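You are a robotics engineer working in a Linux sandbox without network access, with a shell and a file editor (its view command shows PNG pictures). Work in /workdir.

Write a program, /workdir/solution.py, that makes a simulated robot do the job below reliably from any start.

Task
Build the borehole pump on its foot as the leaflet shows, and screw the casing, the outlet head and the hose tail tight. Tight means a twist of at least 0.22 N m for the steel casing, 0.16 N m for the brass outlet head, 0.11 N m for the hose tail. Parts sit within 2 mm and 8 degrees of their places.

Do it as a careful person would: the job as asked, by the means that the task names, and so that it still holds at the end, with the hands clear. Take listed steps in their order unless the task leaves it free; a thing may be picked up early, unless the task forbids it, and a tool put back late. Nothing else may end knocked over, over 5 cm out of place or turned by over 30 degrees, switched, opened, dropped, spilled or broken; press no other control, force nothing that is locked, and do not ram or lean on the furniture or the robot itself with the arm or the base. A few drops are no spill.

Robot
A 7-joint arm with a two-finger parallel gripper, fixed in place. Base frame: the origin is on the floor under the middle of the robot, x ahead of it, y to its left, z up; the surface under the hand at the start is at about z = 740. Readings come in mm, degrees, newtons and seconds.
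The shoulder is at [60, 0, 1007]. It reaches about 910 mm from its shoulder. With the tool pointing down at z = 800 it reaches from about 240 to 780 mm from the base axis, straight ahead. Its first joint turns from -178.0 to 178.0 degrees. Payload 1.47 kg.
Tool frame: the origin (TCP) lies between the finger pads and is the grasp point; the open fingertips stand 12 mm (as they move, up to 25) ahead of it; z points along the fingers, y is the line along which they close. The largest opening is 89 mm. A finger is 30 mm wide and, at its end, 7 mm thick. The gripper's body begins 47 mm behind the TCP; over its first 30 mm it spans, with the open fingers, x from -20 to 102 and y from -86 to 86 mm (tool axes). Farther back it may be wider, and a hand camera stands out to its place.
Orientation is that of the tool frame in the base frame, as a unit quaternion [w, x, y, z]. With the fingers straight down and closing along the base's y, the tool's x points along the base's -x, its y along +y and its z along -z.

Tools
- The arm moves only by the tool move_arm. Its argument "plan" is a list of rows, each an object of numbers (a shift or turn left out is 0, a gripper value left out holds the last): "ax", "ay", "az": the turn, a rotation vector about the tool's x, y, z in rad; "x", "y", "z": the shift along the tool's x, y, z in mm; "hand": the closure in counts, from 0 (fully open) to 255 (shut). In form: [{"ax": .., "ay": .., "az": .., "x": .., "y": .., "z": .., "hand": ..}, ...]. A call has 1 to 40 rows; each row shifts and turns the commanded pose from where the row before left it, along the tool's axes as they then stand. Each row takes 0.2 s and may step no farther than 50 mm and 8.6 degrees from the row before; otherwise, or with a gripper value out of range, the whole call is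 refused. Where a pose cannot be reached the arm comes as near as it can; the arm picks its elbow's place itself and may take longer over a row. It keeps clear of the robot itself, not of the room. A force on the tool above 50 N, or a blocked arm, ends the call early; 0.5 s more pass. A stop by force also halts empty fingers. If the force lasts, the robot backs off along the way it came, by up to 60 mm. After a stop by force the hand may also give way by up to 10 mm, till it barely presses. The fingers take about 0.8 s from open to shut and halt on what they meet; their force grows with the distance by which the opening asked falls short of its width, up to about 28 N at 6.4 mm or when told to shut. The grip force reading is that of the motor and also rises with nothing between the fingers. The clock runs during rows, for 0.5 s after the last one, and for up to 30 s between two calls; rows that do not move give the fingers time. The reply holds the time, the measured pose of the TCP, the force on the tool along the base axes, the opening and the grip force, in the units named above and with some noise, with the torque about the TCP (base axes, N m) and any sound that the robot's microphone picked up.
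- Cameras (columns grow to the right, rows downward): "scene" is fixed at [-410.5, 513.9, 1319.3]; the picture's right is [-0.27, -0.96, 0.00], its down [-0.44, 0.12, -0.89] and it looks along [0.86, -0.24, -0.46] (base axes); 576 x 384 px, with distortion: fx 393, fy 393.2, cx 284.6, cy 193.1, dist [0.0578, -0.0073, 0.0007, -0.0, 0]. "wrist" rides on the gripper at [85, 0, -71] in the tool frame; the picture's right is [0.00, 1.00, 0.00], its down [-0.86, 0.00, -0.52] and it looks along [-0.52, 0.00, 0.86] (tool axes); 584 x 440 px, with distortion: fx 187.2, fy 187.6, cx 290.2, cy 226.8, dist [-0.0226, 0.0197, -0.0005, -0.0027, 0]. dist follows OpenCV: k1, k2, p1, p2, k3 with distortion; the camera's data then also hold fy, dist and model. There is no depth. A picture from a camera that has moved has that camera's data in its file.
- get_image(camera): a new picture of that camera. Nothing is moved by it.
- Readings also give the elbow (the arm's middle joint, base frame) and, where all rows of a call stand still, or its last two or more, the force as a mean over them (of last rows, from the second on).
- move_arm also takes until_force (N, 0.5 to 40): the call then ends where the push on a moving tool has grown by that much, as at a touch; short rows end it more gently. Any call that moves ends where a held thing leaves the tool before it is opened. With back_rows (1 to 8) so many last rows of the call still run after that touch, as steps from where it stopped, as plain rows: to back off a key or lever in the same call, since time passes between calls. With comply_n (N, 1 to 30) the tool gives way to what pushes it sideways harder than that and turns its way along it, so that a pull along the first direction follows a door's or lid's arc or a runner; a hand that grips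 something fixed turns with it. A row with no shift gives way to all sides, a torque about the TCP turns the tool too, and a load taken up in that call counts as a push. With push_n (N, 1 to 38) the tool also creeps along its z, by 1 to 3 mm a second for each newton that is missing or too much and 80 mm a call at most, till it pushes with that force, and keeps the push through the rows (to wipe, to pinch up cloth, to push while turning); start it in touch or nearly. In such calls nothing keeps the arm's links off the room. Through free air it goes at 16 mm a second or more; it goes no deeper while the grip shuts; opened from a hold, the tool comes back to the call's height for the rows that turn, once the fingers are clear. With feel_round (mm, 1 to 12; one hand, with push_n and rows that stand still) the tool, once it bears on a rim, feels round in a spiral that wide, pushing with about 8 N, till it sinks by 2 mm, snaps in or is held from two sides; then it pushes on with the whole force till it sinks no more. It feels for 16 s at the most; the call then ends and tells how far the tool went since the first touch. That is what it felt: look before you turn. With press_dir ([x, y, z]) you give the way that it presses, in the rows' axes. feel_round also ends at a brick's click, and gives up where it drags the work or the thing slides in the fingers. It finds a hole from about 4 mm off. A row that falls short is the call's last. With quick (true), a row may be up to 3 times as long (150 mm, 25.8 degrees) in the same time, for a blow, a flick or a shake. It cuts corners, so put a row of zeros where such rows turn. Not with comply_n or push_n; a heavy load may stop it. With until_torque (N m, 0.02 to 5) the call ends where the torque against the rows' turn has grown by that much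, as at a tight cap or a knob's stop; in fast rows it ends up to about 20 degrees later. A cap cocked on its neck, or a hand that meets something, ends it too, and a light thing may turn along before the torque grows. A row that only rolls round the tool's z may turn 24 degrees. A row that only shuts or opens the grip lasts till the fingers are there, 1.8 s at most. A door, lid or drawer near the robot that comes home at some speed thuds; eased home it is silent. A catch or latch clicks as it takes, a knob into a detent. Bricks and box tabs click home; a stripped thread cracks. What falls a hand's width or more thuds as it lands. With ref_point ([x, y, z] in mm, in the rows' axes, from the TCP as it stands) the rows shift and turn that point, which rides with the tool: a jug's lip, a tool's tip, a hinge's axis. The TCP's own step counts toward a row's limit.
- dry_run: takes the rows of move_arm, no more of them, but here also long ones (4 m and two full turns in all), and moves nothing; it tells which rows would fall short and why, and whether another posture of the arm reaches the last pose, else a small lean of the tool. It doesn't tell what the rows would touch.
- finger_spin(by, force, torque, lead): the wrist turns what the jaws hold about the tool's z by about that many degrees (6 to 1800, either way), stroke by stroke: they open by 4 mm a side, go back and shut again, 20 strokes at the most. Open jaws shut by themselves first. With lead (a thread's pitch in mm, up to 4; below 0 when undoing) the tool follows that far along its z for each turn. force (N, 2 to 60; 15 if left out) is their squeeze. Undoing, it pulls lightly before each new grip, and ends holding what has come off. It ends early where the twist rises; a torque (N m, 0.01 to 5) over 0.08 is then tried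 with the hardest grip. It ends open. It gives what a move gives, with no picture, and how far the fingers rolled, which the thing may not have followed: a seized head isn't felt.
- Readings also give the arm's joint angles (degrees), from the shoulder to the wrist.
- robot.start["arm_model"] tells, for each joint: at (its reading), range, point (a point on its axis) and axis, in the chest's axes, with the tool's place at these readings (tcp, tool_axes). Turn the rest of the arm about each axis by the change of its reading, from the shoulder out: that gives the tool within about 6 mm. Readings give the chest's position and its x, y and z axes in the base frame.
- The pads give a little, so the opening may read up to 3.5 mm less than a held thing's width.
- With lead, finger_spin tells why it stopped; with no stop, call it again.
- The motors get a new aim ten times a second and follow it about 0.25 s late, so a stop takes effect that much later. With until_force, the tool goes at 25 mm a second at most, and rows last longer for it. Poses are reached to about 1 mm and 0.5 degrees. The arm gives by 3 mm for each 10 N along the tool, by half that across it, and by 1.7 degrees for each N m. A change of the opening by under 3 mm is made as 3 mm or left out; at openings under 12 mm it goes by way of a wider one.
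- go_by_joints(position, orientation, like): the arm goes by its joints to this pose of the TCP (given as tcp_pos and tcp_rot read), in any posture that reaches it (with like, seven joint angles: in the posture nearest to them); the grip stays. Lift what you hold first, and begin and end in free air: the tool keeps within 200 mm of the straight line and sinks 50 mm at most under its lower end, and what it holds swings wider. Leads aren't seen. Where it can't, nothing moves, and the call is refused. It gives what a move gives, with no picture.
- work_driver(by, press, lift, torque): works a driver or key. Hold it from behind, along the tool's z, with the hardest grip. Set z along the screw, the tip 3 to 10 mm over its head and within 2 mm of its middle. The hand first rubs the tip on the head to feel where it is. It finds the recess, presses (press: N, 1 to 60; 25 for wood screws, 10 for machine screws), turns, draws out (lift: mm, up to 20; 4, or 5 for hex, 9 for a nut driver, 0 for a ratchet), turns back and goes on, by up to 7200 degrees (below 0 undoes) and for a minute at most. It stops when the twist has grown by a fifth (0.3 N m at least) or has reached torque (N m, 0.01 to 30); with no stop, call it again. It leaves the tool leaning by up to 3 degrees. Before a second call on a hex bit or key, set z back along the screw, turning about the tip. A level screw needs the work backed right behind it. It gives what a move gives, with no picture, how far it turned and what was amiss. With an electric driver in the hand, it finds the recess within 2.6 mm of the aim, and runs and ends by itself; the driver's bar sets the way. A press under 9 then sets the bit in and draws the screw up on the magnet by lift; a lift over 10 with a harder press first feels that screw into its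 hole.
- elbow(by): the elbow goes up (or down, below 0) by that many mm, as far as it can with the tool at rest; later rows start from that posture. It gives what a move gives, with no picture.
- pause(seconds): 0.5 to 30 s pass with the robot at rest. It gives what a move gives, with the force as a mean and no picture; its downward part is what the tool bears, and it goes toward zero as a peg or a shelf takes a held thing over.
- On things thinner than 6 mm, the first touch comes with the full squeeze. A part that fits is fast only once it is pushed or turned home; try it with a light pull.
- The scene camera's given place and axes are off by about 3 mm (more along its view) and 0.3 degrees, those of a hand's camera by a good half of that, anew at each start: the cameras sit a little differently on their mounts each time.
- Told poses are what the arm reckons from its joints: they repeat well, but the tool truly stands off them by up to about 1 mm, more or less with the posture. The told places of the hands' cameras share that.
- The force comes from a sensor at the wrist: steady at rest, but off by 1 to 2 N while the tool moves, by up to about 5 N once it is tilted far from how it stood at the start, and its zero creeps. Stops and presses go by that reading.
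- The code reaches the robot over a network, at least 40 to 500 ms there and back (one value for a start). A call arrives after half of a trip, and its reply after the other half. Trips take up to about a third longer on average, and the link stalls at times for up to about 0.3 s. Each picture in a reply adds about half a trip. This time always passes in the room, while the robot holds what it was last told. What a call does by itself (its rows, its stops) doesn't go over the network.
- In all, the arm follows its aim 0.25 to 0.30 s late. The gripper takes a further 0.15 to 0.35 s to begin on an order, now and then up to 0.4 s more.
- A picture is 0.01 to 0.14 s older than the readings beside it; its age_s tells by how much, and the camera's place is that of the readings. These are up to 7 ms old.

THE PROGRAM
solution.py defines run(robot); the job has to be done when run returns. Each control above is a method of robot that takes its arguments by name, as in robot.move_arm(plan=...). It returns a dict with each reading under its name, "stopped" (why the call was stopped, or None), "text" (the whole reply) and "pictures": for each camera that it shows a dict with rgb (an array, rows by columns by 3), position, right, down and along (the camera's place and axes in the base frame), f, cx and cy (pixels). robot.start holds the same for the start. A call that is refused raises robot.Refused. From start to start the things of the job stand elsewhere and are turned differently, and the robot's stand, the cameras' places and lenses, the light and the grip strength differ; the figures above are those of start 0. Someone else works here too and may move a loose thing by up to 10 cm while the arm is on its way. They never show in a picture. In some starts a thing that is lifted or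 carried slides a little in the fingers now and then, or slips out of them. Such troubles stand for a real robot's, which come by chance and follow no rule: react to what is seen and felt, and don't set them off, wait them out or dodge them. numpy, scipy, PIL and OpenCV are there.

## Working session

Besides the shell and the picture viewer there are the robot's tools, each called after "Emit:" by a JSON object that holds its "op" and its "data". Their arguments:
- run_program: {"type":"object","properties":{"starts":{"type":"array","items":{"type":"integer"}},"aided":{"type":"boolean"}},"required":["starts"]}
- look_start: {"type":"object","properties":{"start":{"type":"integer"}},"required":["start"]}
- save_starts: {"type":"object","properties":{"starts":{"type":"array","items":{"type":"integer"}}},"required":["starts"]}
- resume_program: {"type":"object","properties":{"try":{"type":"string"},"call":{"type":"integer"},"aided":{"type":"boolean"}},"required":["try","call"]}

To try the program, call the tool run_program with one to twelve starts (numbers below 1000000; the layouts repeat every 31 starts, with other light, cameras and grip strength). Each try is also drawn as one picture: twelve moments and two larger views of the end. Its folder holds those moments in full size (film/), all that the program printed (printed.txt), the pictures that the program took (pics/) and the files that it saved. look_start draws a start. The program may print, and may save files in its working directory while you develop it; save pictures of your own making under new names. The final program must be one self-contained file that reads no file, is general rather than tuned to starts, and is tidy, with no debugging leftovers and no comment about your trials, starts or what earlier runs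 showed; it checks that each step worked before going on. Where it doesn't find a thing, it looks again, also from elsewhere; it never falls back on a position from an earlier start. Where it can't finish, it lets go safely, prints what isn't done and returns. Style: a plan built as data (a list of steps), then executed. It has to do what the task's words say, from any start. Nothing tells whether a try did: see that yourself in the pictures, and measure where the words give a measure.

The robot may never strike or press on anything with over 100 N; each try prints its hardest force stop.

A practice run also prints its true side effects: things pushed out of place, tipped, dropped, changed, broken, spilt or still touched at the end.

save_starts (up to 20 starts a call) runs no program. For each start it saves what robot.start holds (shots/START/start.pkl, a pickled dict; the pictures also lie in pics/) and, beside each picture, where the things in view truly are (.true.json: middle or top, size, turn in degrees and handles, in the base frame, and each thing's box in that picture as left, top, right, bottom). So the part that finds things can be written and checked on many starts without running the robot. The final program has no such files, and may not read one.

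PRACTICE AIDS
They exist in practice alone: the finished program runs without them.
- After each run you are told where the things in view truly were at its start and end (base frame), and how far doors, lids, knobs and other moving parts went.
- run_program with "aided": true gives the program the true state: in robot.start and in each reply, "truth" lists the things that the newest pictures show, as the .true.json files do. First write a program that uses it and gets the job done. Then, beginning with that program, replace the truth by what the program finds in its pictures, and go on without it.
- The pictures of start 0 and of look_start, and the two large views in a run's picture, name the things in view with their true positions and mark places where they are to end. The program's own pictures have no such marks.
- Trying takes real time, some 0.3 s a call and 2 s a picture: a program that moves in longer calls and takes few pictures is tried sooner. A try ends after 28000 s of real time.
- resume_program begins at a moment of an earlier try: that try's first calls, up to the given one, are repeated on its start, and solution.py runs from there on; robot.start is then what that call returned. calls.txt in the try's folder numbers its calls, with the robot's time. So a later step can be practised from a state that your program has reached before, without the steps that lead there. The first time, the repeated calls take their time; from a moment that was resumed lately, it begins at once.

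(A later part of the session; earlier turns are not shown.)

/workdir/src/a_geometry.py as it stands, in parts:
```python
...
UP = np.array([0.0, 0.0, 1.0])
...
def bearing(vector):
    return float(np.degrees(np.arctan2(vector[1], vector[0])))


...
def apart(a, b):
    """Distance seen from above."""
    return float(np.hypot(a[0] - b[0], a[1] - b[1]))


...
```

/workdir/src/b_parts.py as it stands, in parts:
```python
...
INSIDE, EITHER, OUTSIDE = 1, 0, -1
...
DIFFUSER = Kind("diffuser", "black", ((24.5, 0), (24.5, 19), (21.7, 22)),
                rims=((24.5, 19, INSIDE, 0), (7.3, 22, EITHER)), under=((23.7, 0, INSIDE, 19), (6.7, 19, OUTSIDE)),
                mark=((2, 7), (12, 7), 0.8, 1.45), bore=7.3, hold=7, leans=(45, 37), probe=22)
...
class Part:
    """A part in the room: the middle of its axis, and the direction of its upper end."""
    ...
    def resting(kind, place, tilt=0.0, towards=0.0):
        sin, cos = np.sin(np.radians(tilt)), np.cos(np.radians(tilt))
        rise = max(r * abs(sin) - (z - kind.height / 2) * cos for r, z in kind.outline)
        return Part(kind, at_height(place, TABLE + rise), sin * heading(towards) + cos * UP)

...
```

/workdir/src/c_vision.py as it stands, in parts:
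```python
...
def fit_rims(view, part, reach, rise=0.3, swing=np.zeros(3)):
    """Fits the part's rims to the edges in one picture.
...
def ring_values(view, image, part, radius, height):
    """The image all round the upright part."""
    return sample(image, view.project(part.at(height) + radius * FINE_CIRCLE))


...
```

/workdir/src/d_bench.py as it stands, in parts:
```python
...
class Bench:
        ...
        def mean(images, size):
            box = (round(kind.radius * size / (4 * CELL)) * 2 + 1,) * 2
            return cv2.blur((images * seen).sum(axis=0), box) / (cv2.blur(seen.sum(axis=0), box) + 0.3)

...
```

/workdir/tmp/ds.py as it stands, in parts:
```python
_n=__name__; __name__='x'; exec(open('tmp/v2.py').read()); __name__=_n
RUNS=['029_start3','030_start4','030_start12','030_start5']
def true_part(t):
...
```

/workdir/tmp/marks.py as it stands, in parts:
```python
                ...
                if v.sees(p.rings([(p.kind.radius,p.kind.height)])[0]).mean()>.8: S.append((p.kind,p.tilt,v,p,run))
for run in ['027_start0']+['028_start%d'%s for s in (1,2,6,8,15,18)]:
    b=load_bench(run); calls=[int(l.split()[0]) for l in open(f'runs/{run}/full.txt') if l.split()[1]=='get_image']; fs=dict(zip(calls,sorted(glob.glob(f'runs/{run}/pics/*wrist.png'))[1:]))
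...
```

View /workdir/tmp/a.png

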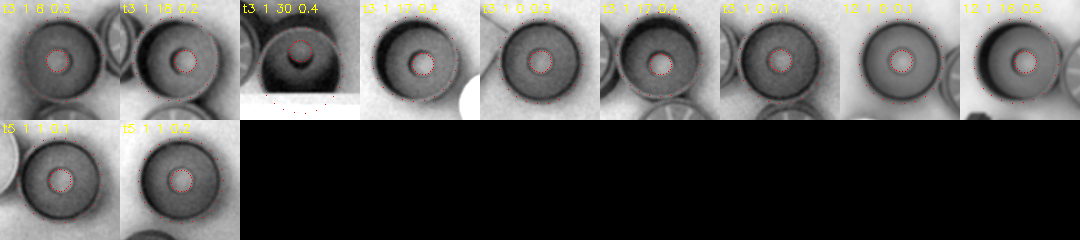

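```bash
cd /workdir && cat > tmp/q.py <<'E'
src=open('tmp/marks.py').read().replace("(1,2,6,8,15,18)","(1,2,6,8,18)"); exec(src[:src.index('R=[]')])
np.set_printoptions(precision=2)
D=[(tilt>90,bearing(np.array([v.position[2]-p.centre[2],apart(v.position,p.centre)])),v,p) for k,tilt,v,p,run in S if k is DIFFUSER and not (run=='030_start12' and apart(p.centre,(584,91))<8)]
for under in (((22,0,INSIDE),(6.9,19,OUTSIDE)),((22.5,0,INSIDE),(6.9,19,OUTSIDE)),((6.9,19,OUTSIDE),(23.5,0,INSIDE,19)),((6.5,20,OUTSIDE),(23.5,0,INSIDE,19))):
    K=replace(DIFFUSER,under=under); print(under)
    for fl in (1,0):
      for ob in (0,1):
        A=np.array([(lambda q,s:[s,apart(q.centre,p.centre)])(*fit_rims(v,Part.resting(K,p.centre,180),6)) for f,o,v,p in D if f==fl and (o>22)==ob]); print('  ',fl,ob,'share',np.percentile(A[:,0],[0,10,50,100]),'err',np.percentile(A[:,1],[50,90,100]))
for fl in (0,1):
  for ob in (0,1):
    A=[]
    for f,o,v,p in D:
        if f==fl and (o>22)==ob:
            q,_=fit_rims(v,Part.resting(DIFFUSER,p.centre,180*fl),6); q=replace(q,axis=UP); im=v.contrast['bright']; r=lambda a,h:ring_values(v,im,q,a,h)
            A.append([r(3,21).mean()/r(13,21).mean(),r(5,22).mean()/r(12,22).mean(),r(4,19).mean()/r(16,21).mean(),100*np.abs(np.fft.rfft(r(13,21)+r(15,21)+r(17,21)))[9]/r(15,21).sum()/3, r(15,21).std()/r(15,21).mean()])
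    print(fl,ob); print(np.percentile(A,[0,10,90,100],axis=0).T.ravel())
E
python tmp/q.py
```

```text
((22, 0, 1), (6.9, 19, -1))
   1 0 share [0.56 0.62 0.78 0.94] err [0.87 1.15 1.3 ]
   1 1 share [0.34 0.49 0.65 0.91] err [0.75 1.46 2.09]
   0 0 share [0.01 0.14 0.31 0.48] err [ 2.71  9.34 10.59]
   0 1 share [0.06 0.12 0.23 0.57] err [4.05 7.95 8.72]
((22.5, 0, 1), (6.9, 19, -1))
   1 0 share [0.67 0.7  0.82 0.94] err [0.85 1.19 1.35]
   1 1 share [0.42 0.48 0.71 0.9 ] err [0.75 1.37 2.01]
   0 0 share [0.09 0.21 0.34 0.68] err [ 1.69  8.32 10.89]
   0 1 share [0.12 0.16 0.42 0.74] err [2.69 6.25 8.59]
((6.9, 19, -1), (23.5, 0, 1, 19))
   1 0 share [0.86 0.9  0.94 0.94] err [0.95 1.16 1.37]
   1 1 share [0.31 0.55 0.75 0.94] err [0.87 1.45 2.84]
   0 0 share [0.   0.   0.19 0.81] err [0.96 3.73 8.32]
   0 1 share [0.03 0.16 0.35 0.66] err [3.64 7.11 8.24]
((6.5, 20, -1), (23.5, 0, 1, 19))
   1 0 share [0.42 0.54 0.88 0.94] err [1.   1.29 1.48]
   1 1 share [0.56 0.79 0.94 0.94] err [0.79 1.3  1.56]
   0 0 share [0.   0.   0.17 0.57] err [1.06 3.34 6.78]
   0 1 share [0.04 0.17 0.31 0.56] err [3.06 6.92 7.89]
0 0
[0.04 0.27 0.83 0.86 0.06 0.25 0.76 0.8  0.05 0.29 0.82 0.86 3.67 4.34 7.51 9.06 0.06 0.08 0.15 0.17]
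0 1
[ 0.03  0.08  0.55  0.81  0.06  0.12  0.48  0.69  0.04  0.1   0.61  0.84  3.92  4.9   9.37 10.54  0.07  0.08  0.16  0.19]
1 0
[0.85 0.98 1.5  1.61 1.04 1.08 1.33 1.37 1.05 1.21 1.64 1.72 0.07 0.12 0.52 0.96 0.06 0.08 0.29 0.36]
1 1
[0.77 0.87 1.15 1.51 0.9  0.92 1.13 1.46 0.64 1.16 1.45 1.7  0.12 0.18 1.3  2.58 0.3  0.34 0.75 0.88]
```

```bash
cd /workdir && ls && wc -l src/*.py && cat dev/build.sh
```

```text
dev
pics
runs
shots
solution.py
src
start0
tmp
  209 src/a_geometry.py
  144 src/b_parts.py
  337 src/c_vision.py
  184 src/d_bench.py
  195 src/e_plan.py
  144 src/f_arm.py
  376 src/g_job.py
 1589 total
#!/bin/sh
# usage: build.sh [extra dev files appended]
cd /workdir && cat src/*.py "$@" > solution.py && python -c "import ast;ast.parse(open('solution.py').read())" && wc -l solution.py
```

```bash
cd /workdir && cat src/a_geometry.py src/b_parts.py
```

```text
"""Builds the borehole pump on its foot and screws the casing, outlet head and hose tail tight.

Lengths are in mm and angles in degrees, in the base frame unless a name says otherwise.
"""
from dataclasses import dataclass, replace
from functools import lru_cache

import cv2
import numpy as np
from scipy import ndimage
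from scipy.optimize import least_squares
from scipy.spatial.transform import Rotation

TABLE = 740.0
UP = np.array([0.0, 0.0, 1.0])
SHOULDER = np.array([60.0, 0.0, 0.0])
CAMERA = np.array([85.0, 0.0, -71.0])   # the wrist camera in the tool frame
WRIST = np.array([0.0, 0.0, -250.0])    # the wrist's middle in the tool frame
LEAN = 33.0   # at this lean the camera looks straight down


class Trouble(Exception):
    """A step did not work out; the message says what was seen or felt."""


# ---------------------------------------------------------------- geometry

def wrap(angle, period=360.0):
    return (angle + period / 2) % period - period / 2


def heading(angle):
    return np.array([np.cos(np.radians(angle)), np.sin(np.radians(angle)), 0.0])


def bearing(vector):
    return float(np.degrees(np.arctan2(vector[1], vector[0])))


def turn(rotation_vector):
    return cv2.Rodrigues(np.radians(np.asarray(rotation_vector, float)))[0]


def apart(a, b):
    """Distance seen from above."""
    return float(np.hypot(a[0] - b[0], a[1] - b[1]))


def at_height(point, z):
    return np.array([point[0], point[1], z], float)


def grid(*axes):
    return np.stack(np.meshgrid(*axes, indexing="ij"), -1).astype(float)


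def circle(step):
    return np.array([heading(angle) for angle in range(0, 360, step)])


CIRCLE, FINE_CIRCLE = circle(15), circle(5)


def fingertip(opening):
    """How far the fingertips stand ahead of the TCP; they swing on 55 mm links."""
    return float(np.sqrt(55 ** 2 - (opening / 2 - 9) ** 2) - 30)


def hand_pieces(opening):
    """The hand as convex pieces in the tool frame, each given by two rectangles; the pads come first."""
    half, tip = opening / 2, fingertip(opening)
    fingers = [(((-15, 15), (half, half + 7), tip), ((-15, 15), (half, half + 13), tip - 42)),
               (((-9, 9), (half + 6, half + 14), tip - 27), ((-14, 14), (half, half + 20), tip - 42)),
               (((-14, 14), (half, half + 20), tip - 42), ((-14, 14), (half / 2, half + 34), -47)),
               (((-14, 14), (0, half + 34), -47), ((-14, 14), (0, half + 42), -77))]
    body = [(((-24, 29), (-50, 50), -47), ((-37, 37), (-50, 50), -75)),
            (((-37, 37), (-50, 50), -75), ((-45, 45), (-50, 50), -170)),
            (((-57, -36), (-17, 17), -79), ((-57, -36), (-17, 17), -114)),
            (((72, 98), (-13, 13), -55), ((68, 102), (-13, 13), -95)),
            (((35, 85), (-10, 10), -85), ((35, 60), (-10, 10), -125))]

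    def corners(piece, side=1):
        return np.array([[[(x, side * y, z) for y in ys] for x in xs] for xs, ys, z in piece], float)

    return [corners(piece, side) for piece in fingers for side in (1, -1)] + [corners(piece) for piece in body]


@lru_cache(None)
def hand_points(opening):
    """Points all over the hand in the tool frame: those of the pads, and those of the rest."""
    def skin(corners, spacing):
        counts = [int(np.linalg.norm(np.diff(corners, axis=axis), axis=3).max() / spacing) + 2 for axis in range(3)]
        shares = grid(*(np.linspace(0, 1, count) for count in counts)).reshape(-1, 3)
        shares = shares[(shares % 1 == 0).any(axis=1)]
        return np.einsum("ni,nj,nk,ijkx->nx", *np.stack([1 - shares.T, shares.T], -1), corners)

    pieces = hand_pieces(opening)
    return np.vstack([skin(piece, 5) for piece in pieces[:2]]), np.vstack([skin(piece, 11) for piece in pieces[2:]])


@dataclass(frozen=True, eq=False)
class Pose:
    """A tool pose with the fingers closing level.

    yaw is the direction of the camera's side; lean swings the fingers towards that side.
    """
    at: np.ndarray
    yaw: float
    lean: float

    @staticmethod
    def placing(tool_point, point, yaw, lean):
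        """The pose that brings a point of the tool frame to a point in the room."""
        return Pose(point - Pose(point, yaw, lean).axes @ tool_point, yaw, lean)

    @property
    def axes(self):
        return turn([0, 0, self.yaw]) @ np.diag([1.0, -1.0, -1.0]) @ turn([0, self.lean, 0])

    @property
    def roll(self):
        """The yaw against the way in which the arm reaches out."""
        return wrap(self.yaw - bearing(self.to_room(WRIST) - SHOULDER))

    @property
    def in_plane(self):
        return abs(self.roll) < 1

    def to_room(self, tool_points):
        return self.at + tool_points @ self.axes.T

    def shifted(self, by):
        return replace(self, at=self.at + by)

    def raised(self, by):
        return self.shifted(by * UP)

    def at_height(self, z):
        return replace(self, at=at_height(self.at, z))

    def way_to(self, goal, step=40.0, swing=7.5):
        """Poses up to goal. The wrist curves round the shoulder and never winds past its stop."""
        a, b = self.to_room(WRIST) - SHOULDER, goal.to_room(WRIST) - SHOULDER
        sweep = wrap(bearing(b) - bearing(a))
        spin, tip = sweep + goal.roll - self.roll, goal.lean - self.lean
        count = int(np.hypot(spin, tip) / swing) + 1
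        while True:
            way = [Pose.placing(WRIST, SHOULDER + ((1 - f) * np.hypot(*a[:2]) + f * np.hypot(*b[:2]))
                                * heading(bearing(a) + f * sweep) + (a[2] + f * (b[2] - a[2])) * UP,
                                self.yaw + f * spin, self.lean + f * tip) for f in np.arange(count + 1) / count]
            longest = np.linalg.norm(np.diff([pose.at for pose in way], axis=0), axis=1).max()
            if longest <= step:
                return way[1:]
            count = int(count * longest / step) + 1


class Kinematics:
    """The arm's chain, used to judge reach and where the links are."""

    def __init__(self, start):
        model, chest = start["arm_model"], np.array(start["chest position"])
        self.zero, self.limits = np.array(model["at"]), np.array(model["range"])
        self.points, self.tcp = model["point"] + chest, model["tcp"] + chest
        self.axes = np.array([axis / np.linalg.norm(axis) for axis in np.array(model["axis"])])
        self.tool = Rotation.from_matrix(np.transpose(model["tool_axes"])).as_matrix()

    def forward(self, joints):
        rotation, shift, points, axes = np.eye(3), np.zeros(3), [], []
        for point, axis, angle in zip(self.points, self.axes, joints - self.zero):
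            points.append(rotation @ point + shift)
            axes.append(rotation @ axis)
            step = turn(axis * angle)
            shift = shift + rotation @ (point - step @ point)
            rotation = rotation @ step
        return rotation @ self.tcp + shift, rotation @ self.tool, np.array(points), np.array(axes)

    def solve(self, pose):
        """Joint angles for the pose with the elbow up, or None if it is out of reach."""
        axes = pose.axes
        joints = np.array([wrap(pose.yaw - pose.roll), 20, 0, 90, 0, 90, -pose.roll])
        for _ in range(25):
            tcp, tool, points, joint_axes = self.forward(joints)
            error = np.r_[pose.at - tcp, 200 * cv2.Rodrigues(axes @ tool.T)[0].ravel(), -200 * np.radians(joints[2])]
            if np.abs(error).max() < 0.7:
                return joints
            jacobian = np.vstack([np.cross(joint_axes, tcp - points).T, 200 * joint_axes.T, 200 * np.eye(7)[2]])
            step = np.linalg.solve(jacobian.T @ jacobian + 30 * np.eye(7), jacobian.T @ error)
            joints = np.clip(joints + np.degrees(step) / max(1, np.abs(step).max() / 0.5),
                             self.limits[:, 0] + 6, self.limits[:, 1] - 6)
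        return None

    def link_points(self, pose, slack=0):
        """Points under the forearm and wrist, or None unless the arm can move freely about the pose.

        slack lets the joints go that much nearer to their limits. A straight wrist can only follow
        moves in the arm's own plane.
        """
        joints = self.solve(pose) if apart(pose.to_room(WRIST), SHOULDER) > 230 - slack else None
        if joints is None or np.any(np.abs(joints - (0, 0, 0, 103, 0, 0, 0))[[0, 3, 4, 6]] > np.add((98, 65, 160, 160), slack)):
            return None
        if joints[5] < 16 - slack and not pose.in_plane:
            return None
        _, _, points, axes = self.forward(joints)
        bow = points[4] - 45 * axes[5]
        spine = np.vstack([np.linspace(points[4] - 300 * axes[4], points[4], 16), np.linspace(bow - 100 * axes[4], bow, 5),
                           np.linspace(points[4], pose.to_room(WRIST), 4),
                           pose.to_room(np.linspace(WRIST, (0, 0, -175), 4))])
        ball = np.vstack([CIRCLE[::2], 0.7 * (CIRCLE[::3] - UP), -UP])
        return (spine[:, None] + 52 * ball).reshape(-1, 3)


# ---------------------------------------------------------------- the parts and the plan

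@dataclass(frozen=True)
class Kind:
    """A part's shape about its axis and how it is handled. Heights count from its lower end."""
    name: str
    colour: str
    outline: tuple          # corners of the outer shape as (radius, height)
    rims: tuple             # circles that show from above, the surest first: (radius, height, the side its colour is on)
    under: tuple            # the same when it is upside down
    mark: tuple = ()        # tells like ends apart: two circles, the ratio of their colours upright and upside down
    bore: float = 0.0       # radius of the hole right through it
    hold: float = 0.0       # where the fingertips cross its axis for fitting
    leans: tuple = (45, 33)   # the tool's leans for fitting; the shaft has to pass between palm and camera
    probe: float = 0.0      # the opening at which the fingertips can press on its top
    rests: tuple = (0, 90, 180)   # tilts at which it can lie on the bench

    @property
    def height(self):
        return self.outline[-1][1]

    @property
    def radius(self):
        return max(r for r, _ in self.outline)

    @property
    def waist(self):
        """The height of the middle of its widest section."""
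        return float(np.mean([z for r, z in self.outline if r == self.radius]))

    def width_at(self, height):
        return 2 * np.interp(height, *np.transpose(self.outline)[::-1])


INSIDE, EITHER, OUTSIDE = 1, 0, -1
SCREEN = Kind("intake screen", "blue", ((30, 0), (30, 22)),
              rims=((30, 22, INSIDE), (28, 0, OUTSIDE)), under=(),
              bore=28, hold=13, leans=(37.3,), probe=52, rests=(0, 90))
IMPELLER = Kind("impeller", "cream", ((19.4, 0), (19.4, 11)),
                rims=((19.4, 11, INSIDE), (5.5, 11, OUTSIDE)), under=((19.4, 0, INSIDE),),
                mark=((7.8, 11), (13, 11), 1.0, 0.6), bore=5.5, hold=4.8, leans=(45, 37), probe=20)
DIFFUSER = Kind("diffuser", "black", ((24.5, 0), (24.5, 19), (21.7, 22)),
                rims=((24.5, 19, INSIDE, 0), (7.3, 22, EITHER)), under=((23.7, 0, INSIDE, 19), (6.7, 19, OUTSIDE)),
                mark=((2, 7), (12, 7), 0.8, 1.45), bore=7.3, hold=7, leans=(45, 37), probe=22)
GUIDE = Kind("shaft guide", "green", ((24.5, 0), (24.5, 30)),
             rims=((24.5, 29, INSIDE),), under=((24.5, 0, INSIDE),),
             mark=((16, 30), (22, 30), 0.6, 1.0), bore=4.5, hold=12, probe=22)
POPPET = Kind("poppet", "red", ((3.5, 0), (3.5, 13), (20, 13), (20, 16.5), (6.2, 17), (6.2, 30)),
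              rims=((20, 16, INSIDE),), under=((20, 13, INSIDE),),
              mark=((1.5, 28), (13, 16), 1.0, 0.1), hold=22, rests=(0, 36, 135, 180))
CASING = Kind("casing", "steel", ((27.5, 0), (27.5, 144)),
              rims=((25, 144, INSIDE), (25, 0, EITHER)), under=((25, 0, INSIDE), (25, 144, EITHER)),
              bore=25, hold=114, probe=46)
HEAD = Kind("outlet head", "brass", ((24.5, 0), (24.5, 5), (27.5, 5), (27.5, 18), (13, 28), (13, 35.5)),
            rims=((27.5, 18, INSIDE),), under=((27.5, 5, INSIDE),),
            bore=8, hold=9, probe=16, rests=(0, 90, 132, 180))
TAIL = Kind("hose tail", "steel", ((8, 0), (8, 9), (12, 9), (12, 20), (6.7, 20), (6.7, 46)),
            rims=((4.2, 46, INSIDE), (6.4, 46, OUTSIDE), (11.4, 20, OUTSIDE)),
            under=((4.2, 0, INSIDE), (8, 0, OUTSIDE), (11.4, 9, OUTSIDE)), bore=4, hold=27, rests=(0, 95, 180))


@dataclass(frozen=True)
class Step:
    """One picture of the leaflet: a part, and the height over the bench at which its lower end is to sit."""
    kind: Kind
    seat: float
    twist: float = 0.0      # in N m, for a part that is screwed on
    wrench: float = 0.0     # how far up the part the fingertips reach to screw it

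    @property
    def landing(self):
        """Where its lower end comes to rest before it is screwed on."""
        return self.seat + (THREAD if self.twist else 0)


PLAN = [
    Step(SCREEN, 28),
    *(step for stage in range(5) for step in (Step(IMPELLER, 67 + 19 * stage), Step(DIFFUSER, 64 + 19 * stage))),
    Step(GUIDE, 159),
    Step(POPPET, 176),
    Step(CASING, 52, twist=0.22, wrench=107),
    Step(HEAD, 190.5, twist=0.16, wrench=7),
    Step(TAIL, 217, twist=0.11, wrench=11),
]
PITCH, THREAD = 1.5, 4.5   # of all three threads: the pitch, and the length that is screwed in
SHAFT_TIP, HEX_TOP = 172.0, 155.0
FOOT_TOP, FULL_HEIGHT = 67.0, 226.0   # the height of the pump's body before the first step and before the last


@dataclass(frozen=True, eq=False)
class Part:
    """A part in the room: the middle of its axis, and the direction of its upper end."""
    kind: Kind
    centre: np.ndarray
    axis: np.ndarray

    @staticmethod
    def resting(kind, place, tilt=0.0, towards=0.0):
        sin, cos = np.sin(np.radians(tilt)), np.cos(np.radians(tilt))
        rise = max(r * abs(sin) - (z - kind.height / 2) * cos for r, z in kind.outline)
        return Part(kind, at_height(place, TABLE + rise), sin * heading(towards) + cos * UP)

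    @property
    def tilt(self):
        return float(np.degrees(np.arctan2(np.hypot(*self.axis[:2]), self.axis[2])))

    @property
    def lowest(self):
        return float(self.rings(self.kind.outline)[..., 2].min())

    @property
    def on_end(self):
        return abs(self.axis[2]) > 0.99

    @property
    def stands(self):
        return self.on_end and self.lowest < TABLE + 2

    @property
    def rims(self):
        return self.kind.rims if self.axis[2] > 0 else self.kind.under

    def at(self, height):
        return self.centre + (height - self.kind.height / 2) * self.axis

    def rings(self, corners, directions=CIRCLE):
        """Points round the axis for each (radius, height)."""
        spokes = directions @ turn(self.tilt * heading(bearing(self.axis) + 90)).T
        corners = np.asarray(corners, float).reshape(len(corners), -1, 2)
        return self.at(corners[..., 1:]) + corners[..., :1] * spokes

    def surface(self, spacing=2.0, directions=FINE_CIRCLE):
        """Points all over the outer shape."""
        outline = np.array([(0, 0), *self.kind.outline, (0, self.kind.height)], float)
        corners = [np.linspace(a, b, int(np.linalg.norm(b - a) / spacing) + 2) for a, b in zip(outline, outline[1:])]
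        return self.rings(np.vstack(corners), directions).reshape(-1, 3)

    def touches(self, points, margin):
        heights = (points - self.at(0)) @ self.axis
        radii = np.linalg.norm(np.cross(points - self.centre, self.axis), axis=1)
        return bool(np.any((np.abs(heights - self.kind.height / 2) < self.kind.height / 2 + margin)
                           & (radii < self.kind.width_at(heights) / 2 + margin)))
```

```bash
cd /workdir && cat src/c_vision.py
```

```text
# ---------------------------------------------------------------- pictures

def ramp(value, low, high):
    return np.clip((value - low) / (high - low), 0, 1).astype(np.float32)


def blur(image, sigma):
    return cv2.GaussianBlur(np.asarray(image, np.float32), (0, 0), sigma)


def sample(image, pixels):
    return ndimage.map_coordinates(image, [pixels[..., 1], pixels[..., 0]], order=1, output=np.float32)


def fill(mask, pixels, value=1.0):
    cv2.fillConvexPoly(mask, cv2.convexHull(np.int32(pixels.reshape(-1, 2) * 16)), value, shift=4)


class View:
    """A picture with its camera. Colours are measured against the bench's own, seen at the points `ground`."""

    def __init__(self, picture, ground=np.zeros((0, 3)), hand=(), mount=np.zeros(6)):
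        self.told = np.array([picture[name] for name in ("position", "right", "down", "along")], float)
        self.remount(mount)
        self.focus, self.middle = np.array([picture["f"], picture["fy"]]), np.array([picture["cx"], picture["cy"]])
        self.lens = picture["dist"]
        rgb = blur(picture["rgb"], 0.6)
        self.clear = np.ones(rgb.shape[:2], np.float32)
        for piece in hand:
            fill(self.clear, self.project(piece), 0.0)
        self.clear = cv2.erode(self.clear, np.ones((3, 3)))
        columns, rows = np.int32(self.project(ground[self.sees(ground)])).T
        colour = rgb / (np.median(rgb[rows, columns], axis=0) if len(rows) > 20 else np.median(rgb, axis=(0, 1)))
        self._sort_colours(colour)

    def remount(self, mount):
        """Corrects the told camera by a shift and a turn along its own axes."""
        self.position, self.axes = self.told[0] + mount[:3] @ self.told[1:], turn(mount[3:]).T @ self.told[1:]
        return self

    def _sort_colours(self, colour):
        red, green, blue = np.moveaxis(colour, 2, 0)
        grey = colour.mean(axis=2)
        warm, tint = (red - blue) / (grey + 0.15), (green - (red + blue) / 2) / (grey + 0.15)
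        neutral = ramp(np.abs(warm), 0.2, 0.1) * ramp(np.abs(tint), 0.1, 0.05)
        light = np.ones_like(grey)
        for low in (0.72, 0.8, 0.85):
            plain = (np.abs(warm) < 0.05) & (np.abs(tint) < 0.04) & (grey > low * light) & (grey < 1.25 * light)
            light = (blur(grey * plain, 14) + 0.003) / (blur(plain, 14) + 0.003)
        shade = grey / light
        slope = np.hypot(*np.gradient(shade))
        steel = np.maximum.reduce([ramp(np.abs(shade - 0.97), 0.12, 0.3), ramp(blur(slope, 1), 0.025, 0.07)])
        # how surely a pixel has each colour, and a measure of that colour that mixes linearly at edges
        self.likeness = {
            "blue": ramp(warm, -0.1, -0.3),
            "cream": ramp(shade, 1.05, 1.3) * ramp(warm, 0.03, 0.08) * ramp(warm, 0.35, 0.25),
            "black": ramp(shade, 0.85, 0.68) * neutral,
            "green": ramp(tint, 0.08, 0.22),
            "red": ramp(tint, -0.1, -0.3),
            "brass": ramp(warm, 0.15, 0.45) * ramp(tint, 0.025, 0.06) * ramp(tint, 0.3, 0.2),
            "steel": steel * neutral,
            "bench": ramp(np.abs(blur(warm, 1)), 0.09, 0.05) * ramp(np.abs(tint), 0.08, 0.04) * ramp(shade, 0.55, 0.7),
        }
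        self.contrast = {"blue": blue - red, "cream": grey + 2.5 * np.minimum(red - blue, 0.3), "black": -grey,
                         "green": green - (red + blue) / 2, "red": red - green, "brass": (red + green) / 2 - blue,
                         "steel": -grey, "bright": grey}

    def project(self, points):
        local = (points - self.position) @ self.axes.T
        flat = np.clip(local[..., :2] / np.maximum(local[..., 2:], 1), -2.5, 2.5)
        x, y = flat[..., 0], flat[..., 1]
        k1, k2, p1, p2, _ = self.lens
        square = np.minimum(x * x + y * y, 4.5)
        bulge = 1 + square * (k1 + square * k2) + 2 * (p1 * y + p2 * x)
        return np.stack([x * bulge + p2 * square, y * bulge + p1 * square], -1) * self.focus + self.middle

    def warp(self, image, points):
        """The image at a grid of points in the room."""
        return cv2.remap(image, self.project(points).astype(np.float32), None, cv2.INTER_LINEAR)

    def sees(self, points):
        return sample(self.clear, self.project(points)) > 0.99

    def scale(self, point):
        """Pixels for each mm at that point."""
        return self.focus[0] / max((point - self.position) @ self.axes[2], 1)

    def silhouette(self, part, margin=0):
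        """The part's mask within a window of the picture, and that window."""
        kind = part.kind
        pixels = self.project(part.rings([*kind.outline, (kind.bore, 0), (kind.bore, kind.height)]))
        size = self.clear.shape[::-1]
        low = np.clip(np.int32(pixels.min(axis=(0, 1))) - margin - 1, 0, np.subtract(size, 1))
        high = np.clip(np.int32(pixels.max(axis=(0, 1))) + margin + 3, low + 1, size)
        fine = (pixels - low) * 3 + 1
        mask, near, far = np.zeros((3, 3 * (high[1] - low[1]), 3 * (high[0] - low[0])), np.float32)
        for section in range(len(kind.outline) - 1):
            fill(mask, fine[section:section + 2])
        if kind.bore:
            fill(near, fine[-1])
            fill(far, fine[-2])
        mask = cv2.resize(mask * (1 - near * far), tuple(high - low), interpolation=cv2.INTER_AREA)
        return mask, np.s_[low[1]:high[1], low[0]:high[0]]

    def blank(self, part):
        """Takes what the part covers out of all further matching."""
        mask, window = self.silhouette(part, margin=3)
        self.clear[window] *= cv2.dilate(mask, np.ones((3, 3))) < 0.3


def evidence(views, part):
    """The area in mm² that the part covers in its own colour, less what it covers in others."""
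    total, doubt = 0.0, 0.35 if part.kind.colour == "steel" else 0.5
    for view in views:
        mask, window = view.silhouette(part)
        gain = (view.likeness[part.kind.colour][window] - doubt) * view.clear[window]
        total += (mask * gain).sum() / view.scale(part.centre) ** 2
    return total


def agreement(views, part):
    """From 0 to 1: the part's colour fills its outline and ends there."""
    inside, outside = np.full(2, 1e-3), np.full(2, 1e-3)
    for view in views:
        mask, window = view.silhouette(part, margin=5)
        band = (cv2.dilate(mask, np.ones((9, 9))) > 0.5) & (cv2.dilate(mask, np.ones((3, 3))) < 0.5)
        clear, likeness = view.clear[window], view.likeness[part.kind.colour][window]
        inside += (mask * clear * likeness).sum(), (mask * clear).sum()
        outside += (band * clear * likeness).sum(), (band * clear).sum()
    return inside[0] / (inside[1] + 10) - outside[0] / (outside[1] + 10)


def climb(score, start, steps, rounds=4):
    """A pattern search for the top of score; returns the best numbers and their score."""
    numbers, top = np.array(start, float), score(*start)
    for size in 0.5 ** np.arange(rounds):
        for _ in range(6):
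            before = top
            for step in size * np.vstack([np.diag(steps), -np.diag(steps)]):
                value = score(*(numbers + step))
                if value > top:
                    numbers, top = numbers + step, value
            if top == before:
                break
    return numbers, top


def tipped(part, shift, swing):
    """The part moved by shift and swung about its middle by a rotation vector."""
    return replace(part, centre=part.centre + shift, axis=turn(swing) @ part.axis)


def match_pose(views, kind, place):
    """The pose near place that explains the views best. Standing upright wins unless another is clearly better."""
    def lying(tilt, towards, rounds):
        steps = (5, 5, 15) if tilt % 180 else (5, 5)
        found, top = climb(lambda x, y, towards=0: evidence(views, Part.resting(kind, (x, y), tilt, towards)),
                          (*place[:2], towards)[:len(steps)], steps, rounds)
        return top, Part.resting(kind, found, tilt, found[-1])

    top, part = lying(0, 0, 4)
    place = part.centre
    trials = [(tilt, towards) for tilt in kind.rests[1:] for towards in (range(0, 360, 30) if tilt < 180 else [0])]
    trials.sort(key=lambda trial: -evidence(views, Part.resting(kind, place, *trial)))
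    margin = 0.07 * abs(top) + 20
    rival_top, rival = max((lying(*trial, 3) for trial in trials[:3]), key=lambda result: result[0])
    if rival_top > top + margin:
        top, part = rival_top, rival

    pivots = part.rings([(1, 0)], CIRCLE[[0, 6]])[0] - part.at(0)

    def free(*change):
        moved = tipped(part, change[:3], change[3:] @ pivots)
        return evidence(views, moved) - 30 * max(0, TABLE - moved.lowest)

    change, free_top = climb(free, np.zeros(5), (4, 4, 6, 12, 12), 3)
    return tipped(part, change[:3], change[3:] @ pivots) if free_top > top + margin else part


def fit_rims(view, part, reach, rise=0.3, swing=np.zeros(3)):
    """Fits the part's rims to the edges in one picture.

    The part may be off by reach across, by about rise in height and by about the rotation vector swing.
    Returns the part and the share of its surest rim that lies on an edge.
    """
    corners, sides = np.array([[rim[:2]] * 72 for rim in part.rims], float), np.repeat([rim[2] for rim in part.rims], 72)
    for low in part.rims[0][3:]:   # where the wall shows, the outline runs along its lower edge
        rim = part.rings(corners[:1], FINE_CIRCLE)[0]
        corners[0, np.sum((rim - rim.mean(axis=0)) * (view.position - rim), axis=1) > 0, 1] = low
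    image, slack = view.contrast[part.kind.colour], np.array([reach, reach, rise, 1.0])

    def pixels(change):
        return view.project(tipped(part, change[:3], change[3] * swing).rings(corners, FINE_CIRCLE)).reshape(-1, 2)

    def edges(points):
        """How clearly the colour falls off across the rim at these pixels, and whether they are in sight."""
        visible = np.minimum(sample(view.clear, points + outward), sample(view.clear, points - outward)) > 0.99
        drop = visible * (sample(image, points - outward) - sample(image, points + outward))
        return np.where(sides == EITHER, np.abs(drop), sides * drop), visible

    rim = pixels(np.zeros(4)).reshape(-1, 72, 2)
    outward = (rim - rim.mean(axis=1, keepdims=True)).reshape(-1, 2)
    outward /= np.linalg.norm(outward, axis=1, keepdims=True)
    steps = np.linspace(-reach, reach, 2 * int(reach * view.scale(part.centre)) + 3)
    shifts = grid(steps, steps, [0]).reshape(-1, 1, 3)
    drops, _ = edges(view.project(part.rings(corners, FINE_CIRCLE).reshape(-1, 3) + shifts))
    change = np.r_[shifts[np.tanh(drops / 0.3).sum(axis=1).argmax(), 0], 0]
    for span in (3.5, 2.5, 1.5, 1.5):
        rim, steps = pixels(change), np.arange(-span, span + 0.01, 0.25)[:, None]
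        drops, visible = edges(rim + steps[..., None] * outward)
        weight = np.maximum(drops, 0).astype(float) ** 8 * np.exp(-(steps / span) ** 2) + 1e-30
        found = (weight * steps).sum(axis=0) / weight.sum(axis=0)
        visible = visible[np.abs(steps - found).argmin(axis=0), np.arange(len(found))]
        trust = visible * ramp(drops.max(axis=0), 0.02, 0.08)
        slopes = np.stack([100 * ((pixels(change + step / 100) - rim) * outward).sum(axis=1)
                           for step in np.diag(slack)], axis=1)
        share = change / slack
        for tolerance in np.array([2, 1, 0.6, 0.5, 0.5]) * span:
            misses = found - slopes @ (share - change / slack)
            weighted = slopes.T * trust / (1 + (misses / tolerance) ** 2) ** 2
            share = share + np.linalg.solve(weighted @ slopes + np.eye(4), weighted @ misses - share)
        change = share * slack
    on_edge = (np.abs(misses) < 0.7) & (trust > 0.5)
    return tipped(part, change[:3], change[3] * swing), on_edge[:72].sum() / (visible[:72].sum() + 5)


def ring_values(view, image, part, radius, height):
    """The image all round the upright part."""
    return sample(image, view.project(part.at(height) + radius * FINE_CIRCLE))


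def hex_corner(view, impeller):
    """The bearing of a corner of the impeller's hexagonal bore."""
    dark = sum(ring_values(view, view.contrast["black"], impeller, radius, IMPELLER.height) for radius in (5.3, 5.8))
    return float(-np.degrees(np.angle(np.fft.rfft(dark)[6])) / 6)


def mark_ratio(view, part):
    upright = replace(part, axis=UP)
    first, second = (ring_values(view, view.contrast[part.kind.colour], upright, *ring).mean() for ring in part.kind.mark[:2])
    return first / second if second else 1.0


def on_end(views, part, reach=6.0):
    """The part standing on one of its ends near where it is thought to be, if its rims show there; else None."""
    kind, ends = part.kind, []
    centre = part.centre if part.on_end else Part.resting(kind, part.centre).centre
    for axis in (UP, -UP) if kind.under else (UP,):
        guess = Part(kind, centre, axis)
        fits = sorted((fit_rims(view, guess, reach, 0.3 if guess.stands else 2) for view in views), key=lambda fit: -fit[1])[:2]
        ends.append((np.mean([share for _, share in fits]), replace(guess, centre=np.mean([it.centre for it, _ in fits], axis=0))))
    share, found = max(ends, key=lambda end: end[0] + 0.1 * (end[1].axis @ part.axis))
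    if share < 0.6:
        return None
    if kind.mark:
        ratio = np.median([mark_ratio(view, found) for view in views])
        return ends[int(abs(ratio - kind.mark[3]) < abs(ratio - kind.mark[2]))][1]
    return found


def label_way_up(views, casing):
    """The standing casing, turned over if the teal band of its label shows under the middle."""
    upright, teal = replace(casing, axis=UP), 0.0
    for view in views:
        high, low = upright.rings(((CASING.radius, 101), (CASING.radius, 44)), FINE_CIRCLE)
        seen = view.sees(high) & view.sees(low) & (np.sum((view.position - high) * FINE_CIRCLE, axis=1) > 30)
        change = sample(view.contrast["blue"], view.project(high)) - sample(view.contrast["blue"], view.project(low))
        teal += change[seen & (np.abs(change) > 0.15)].sum()
    return replace(casing, axis=np.sign(teal) * UP) if abs(teal) > 0.8 else casing


def confirm(view, part):
    """The part as a last look shows it, or None if it is not there."""
    return on_end([view], part) or (part if not part.on_end and agreement([view], part) > 0.25 else None)


def sight_foot(view):
    """The likeliest place of the foot, a brass or shining body on a dark plate, and how likely it is."""
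    points = grid(np.arange(100, 950, 3), np.arange(-750, 750, 3), [TABLE + 5])[:, :, 0]
    grey = 100 * view.warp(view.contrast["bright"], points)
    shade = grey / (cv2.medianBlur(np.uint8(np.minimum(grey, 255)), 61) + 1.0)
    dark = ramp(shade, 0.92, 0.8) * ramp(shade, 0.4, 0.5) * view.warp(view.clear, points)
    body = np.maximum(view.likeness["brass"], ramp(view.contrast["bright"], 1.3, 1.5)) * view.clear
    body = view.warp(body, points + 45 * UP)
    spots = ramp(cv2.blur(body, (13, 13)) - cv2.blur(body, (35, 35)), 0.1, 0.5)
    patch, plates = grid(np.arange(-90, 91, 3), np.arange(-90, 91, 3), [0])[:, :, 0], []
    for facing in range(0, 180, 10):
        beyond = np.maximum(np.abs(patch @ heading(facing)) - 38, np.abs(patch @ heading(facing + 90)) - 60)
        inside, outside = (beyond < 0) & (np.linalg.norm(patch, axis=2) > 35), (beyond > 3) & (beyond < 16)
        plates.append(cv2.filter2D(dark, -1, inside / inside.sum() - outside / outside.sum()))
    score = spots * np.max(plates, axis=0)
    return float(score.max()), points[np.unravel_index(score.argmax(), score.shape)]


def bright_disc(view, point, radius, reach):
    """The middle of a bright level disc within reach of point."""
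    disc = Part(Kind("disc", "bright", ((radius, 0),), ((radius, 0, INSIDE),), ()), point, UP)
    disc, share = fit_rims(view, disc, reach, rise=20)
    if share < 0.4:
        raise Trouble("the foot's bolts and shaft do not show where they should")
    return disc.centre + (disc.centre - view.position) * (point[2] - disc.centre[2]) / (disc.centre - view.position)[2]


def foot_marks(foot, facing):
    """The heads of the two bolts and the tip of the shaft."""
    across = 50 * heading(facing + 90)
    return at_height(foot, TABLE) + np.array([7.5 * UP + across, 7.5 * UP - across, SHAFT_TIP * UP])


def measure_foot(view, place):
    """The foot's place and the way it faces, from a picture taken about straight over it."""
    place = bright_disc(view, at_height(place, TABLE + 50), 27.3, 10)
    ring = sample(view.contrast["bright"], view.project(at_height(place, TABLE + 10) + 50 * FINE_CIRCLE))
    facing = 5 * ndimage.gaussian_filter1d(np.minimum(ring[:36], ring[36:]), 1, mode="wrap").argmax() + 90
    left, right = (bright_disc(view, mark, 8.5, 5) for mark in foot_marks(place, facing)[:2])
    if abs(apart(left, right) - 100) > 6:
        raise Trouble("what looked like the foot has no bolts")
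    place = (left + right) / 2
    outward = bearing(place - SHOULDER)
    return place, outward + wrap(bearing(left - right) - 90 - outward, 180)


def calibrate(views, foot, facing):
    """The foot's place and facing and the camera's mount, from pictures over the foot with the hand turned about."""
    pixels = [view.project(np.array([bright_disc(view, mark, radius, 6) for mark, radius in
                                     zip(foot_marks(foot, facing), (8.5, 8.5, 2.7))])) for view in views]

    def misses(numbers):
        marks, mount = foot_marks(numbers[:2], numbers[2]), numbers[3:]
        return np.r_[np.ravel([view.remount(mount).project(marks) for view in views]) - np.ravel(pixels),
                     0.2 * mount / (1.5, 1.5, 4, 0.2, 0.2, 0.2)]

    fit = least_squares(misses, np.r_[foot[:2], facing, np.zeros(6)])
    if np.abs(fit.fun).max() > 0.8:
        raise Trouble("the pictures of the foot do not agree")
    return at_height(fit.x, TABLE), fit.x[2], fit.x[3:]
```

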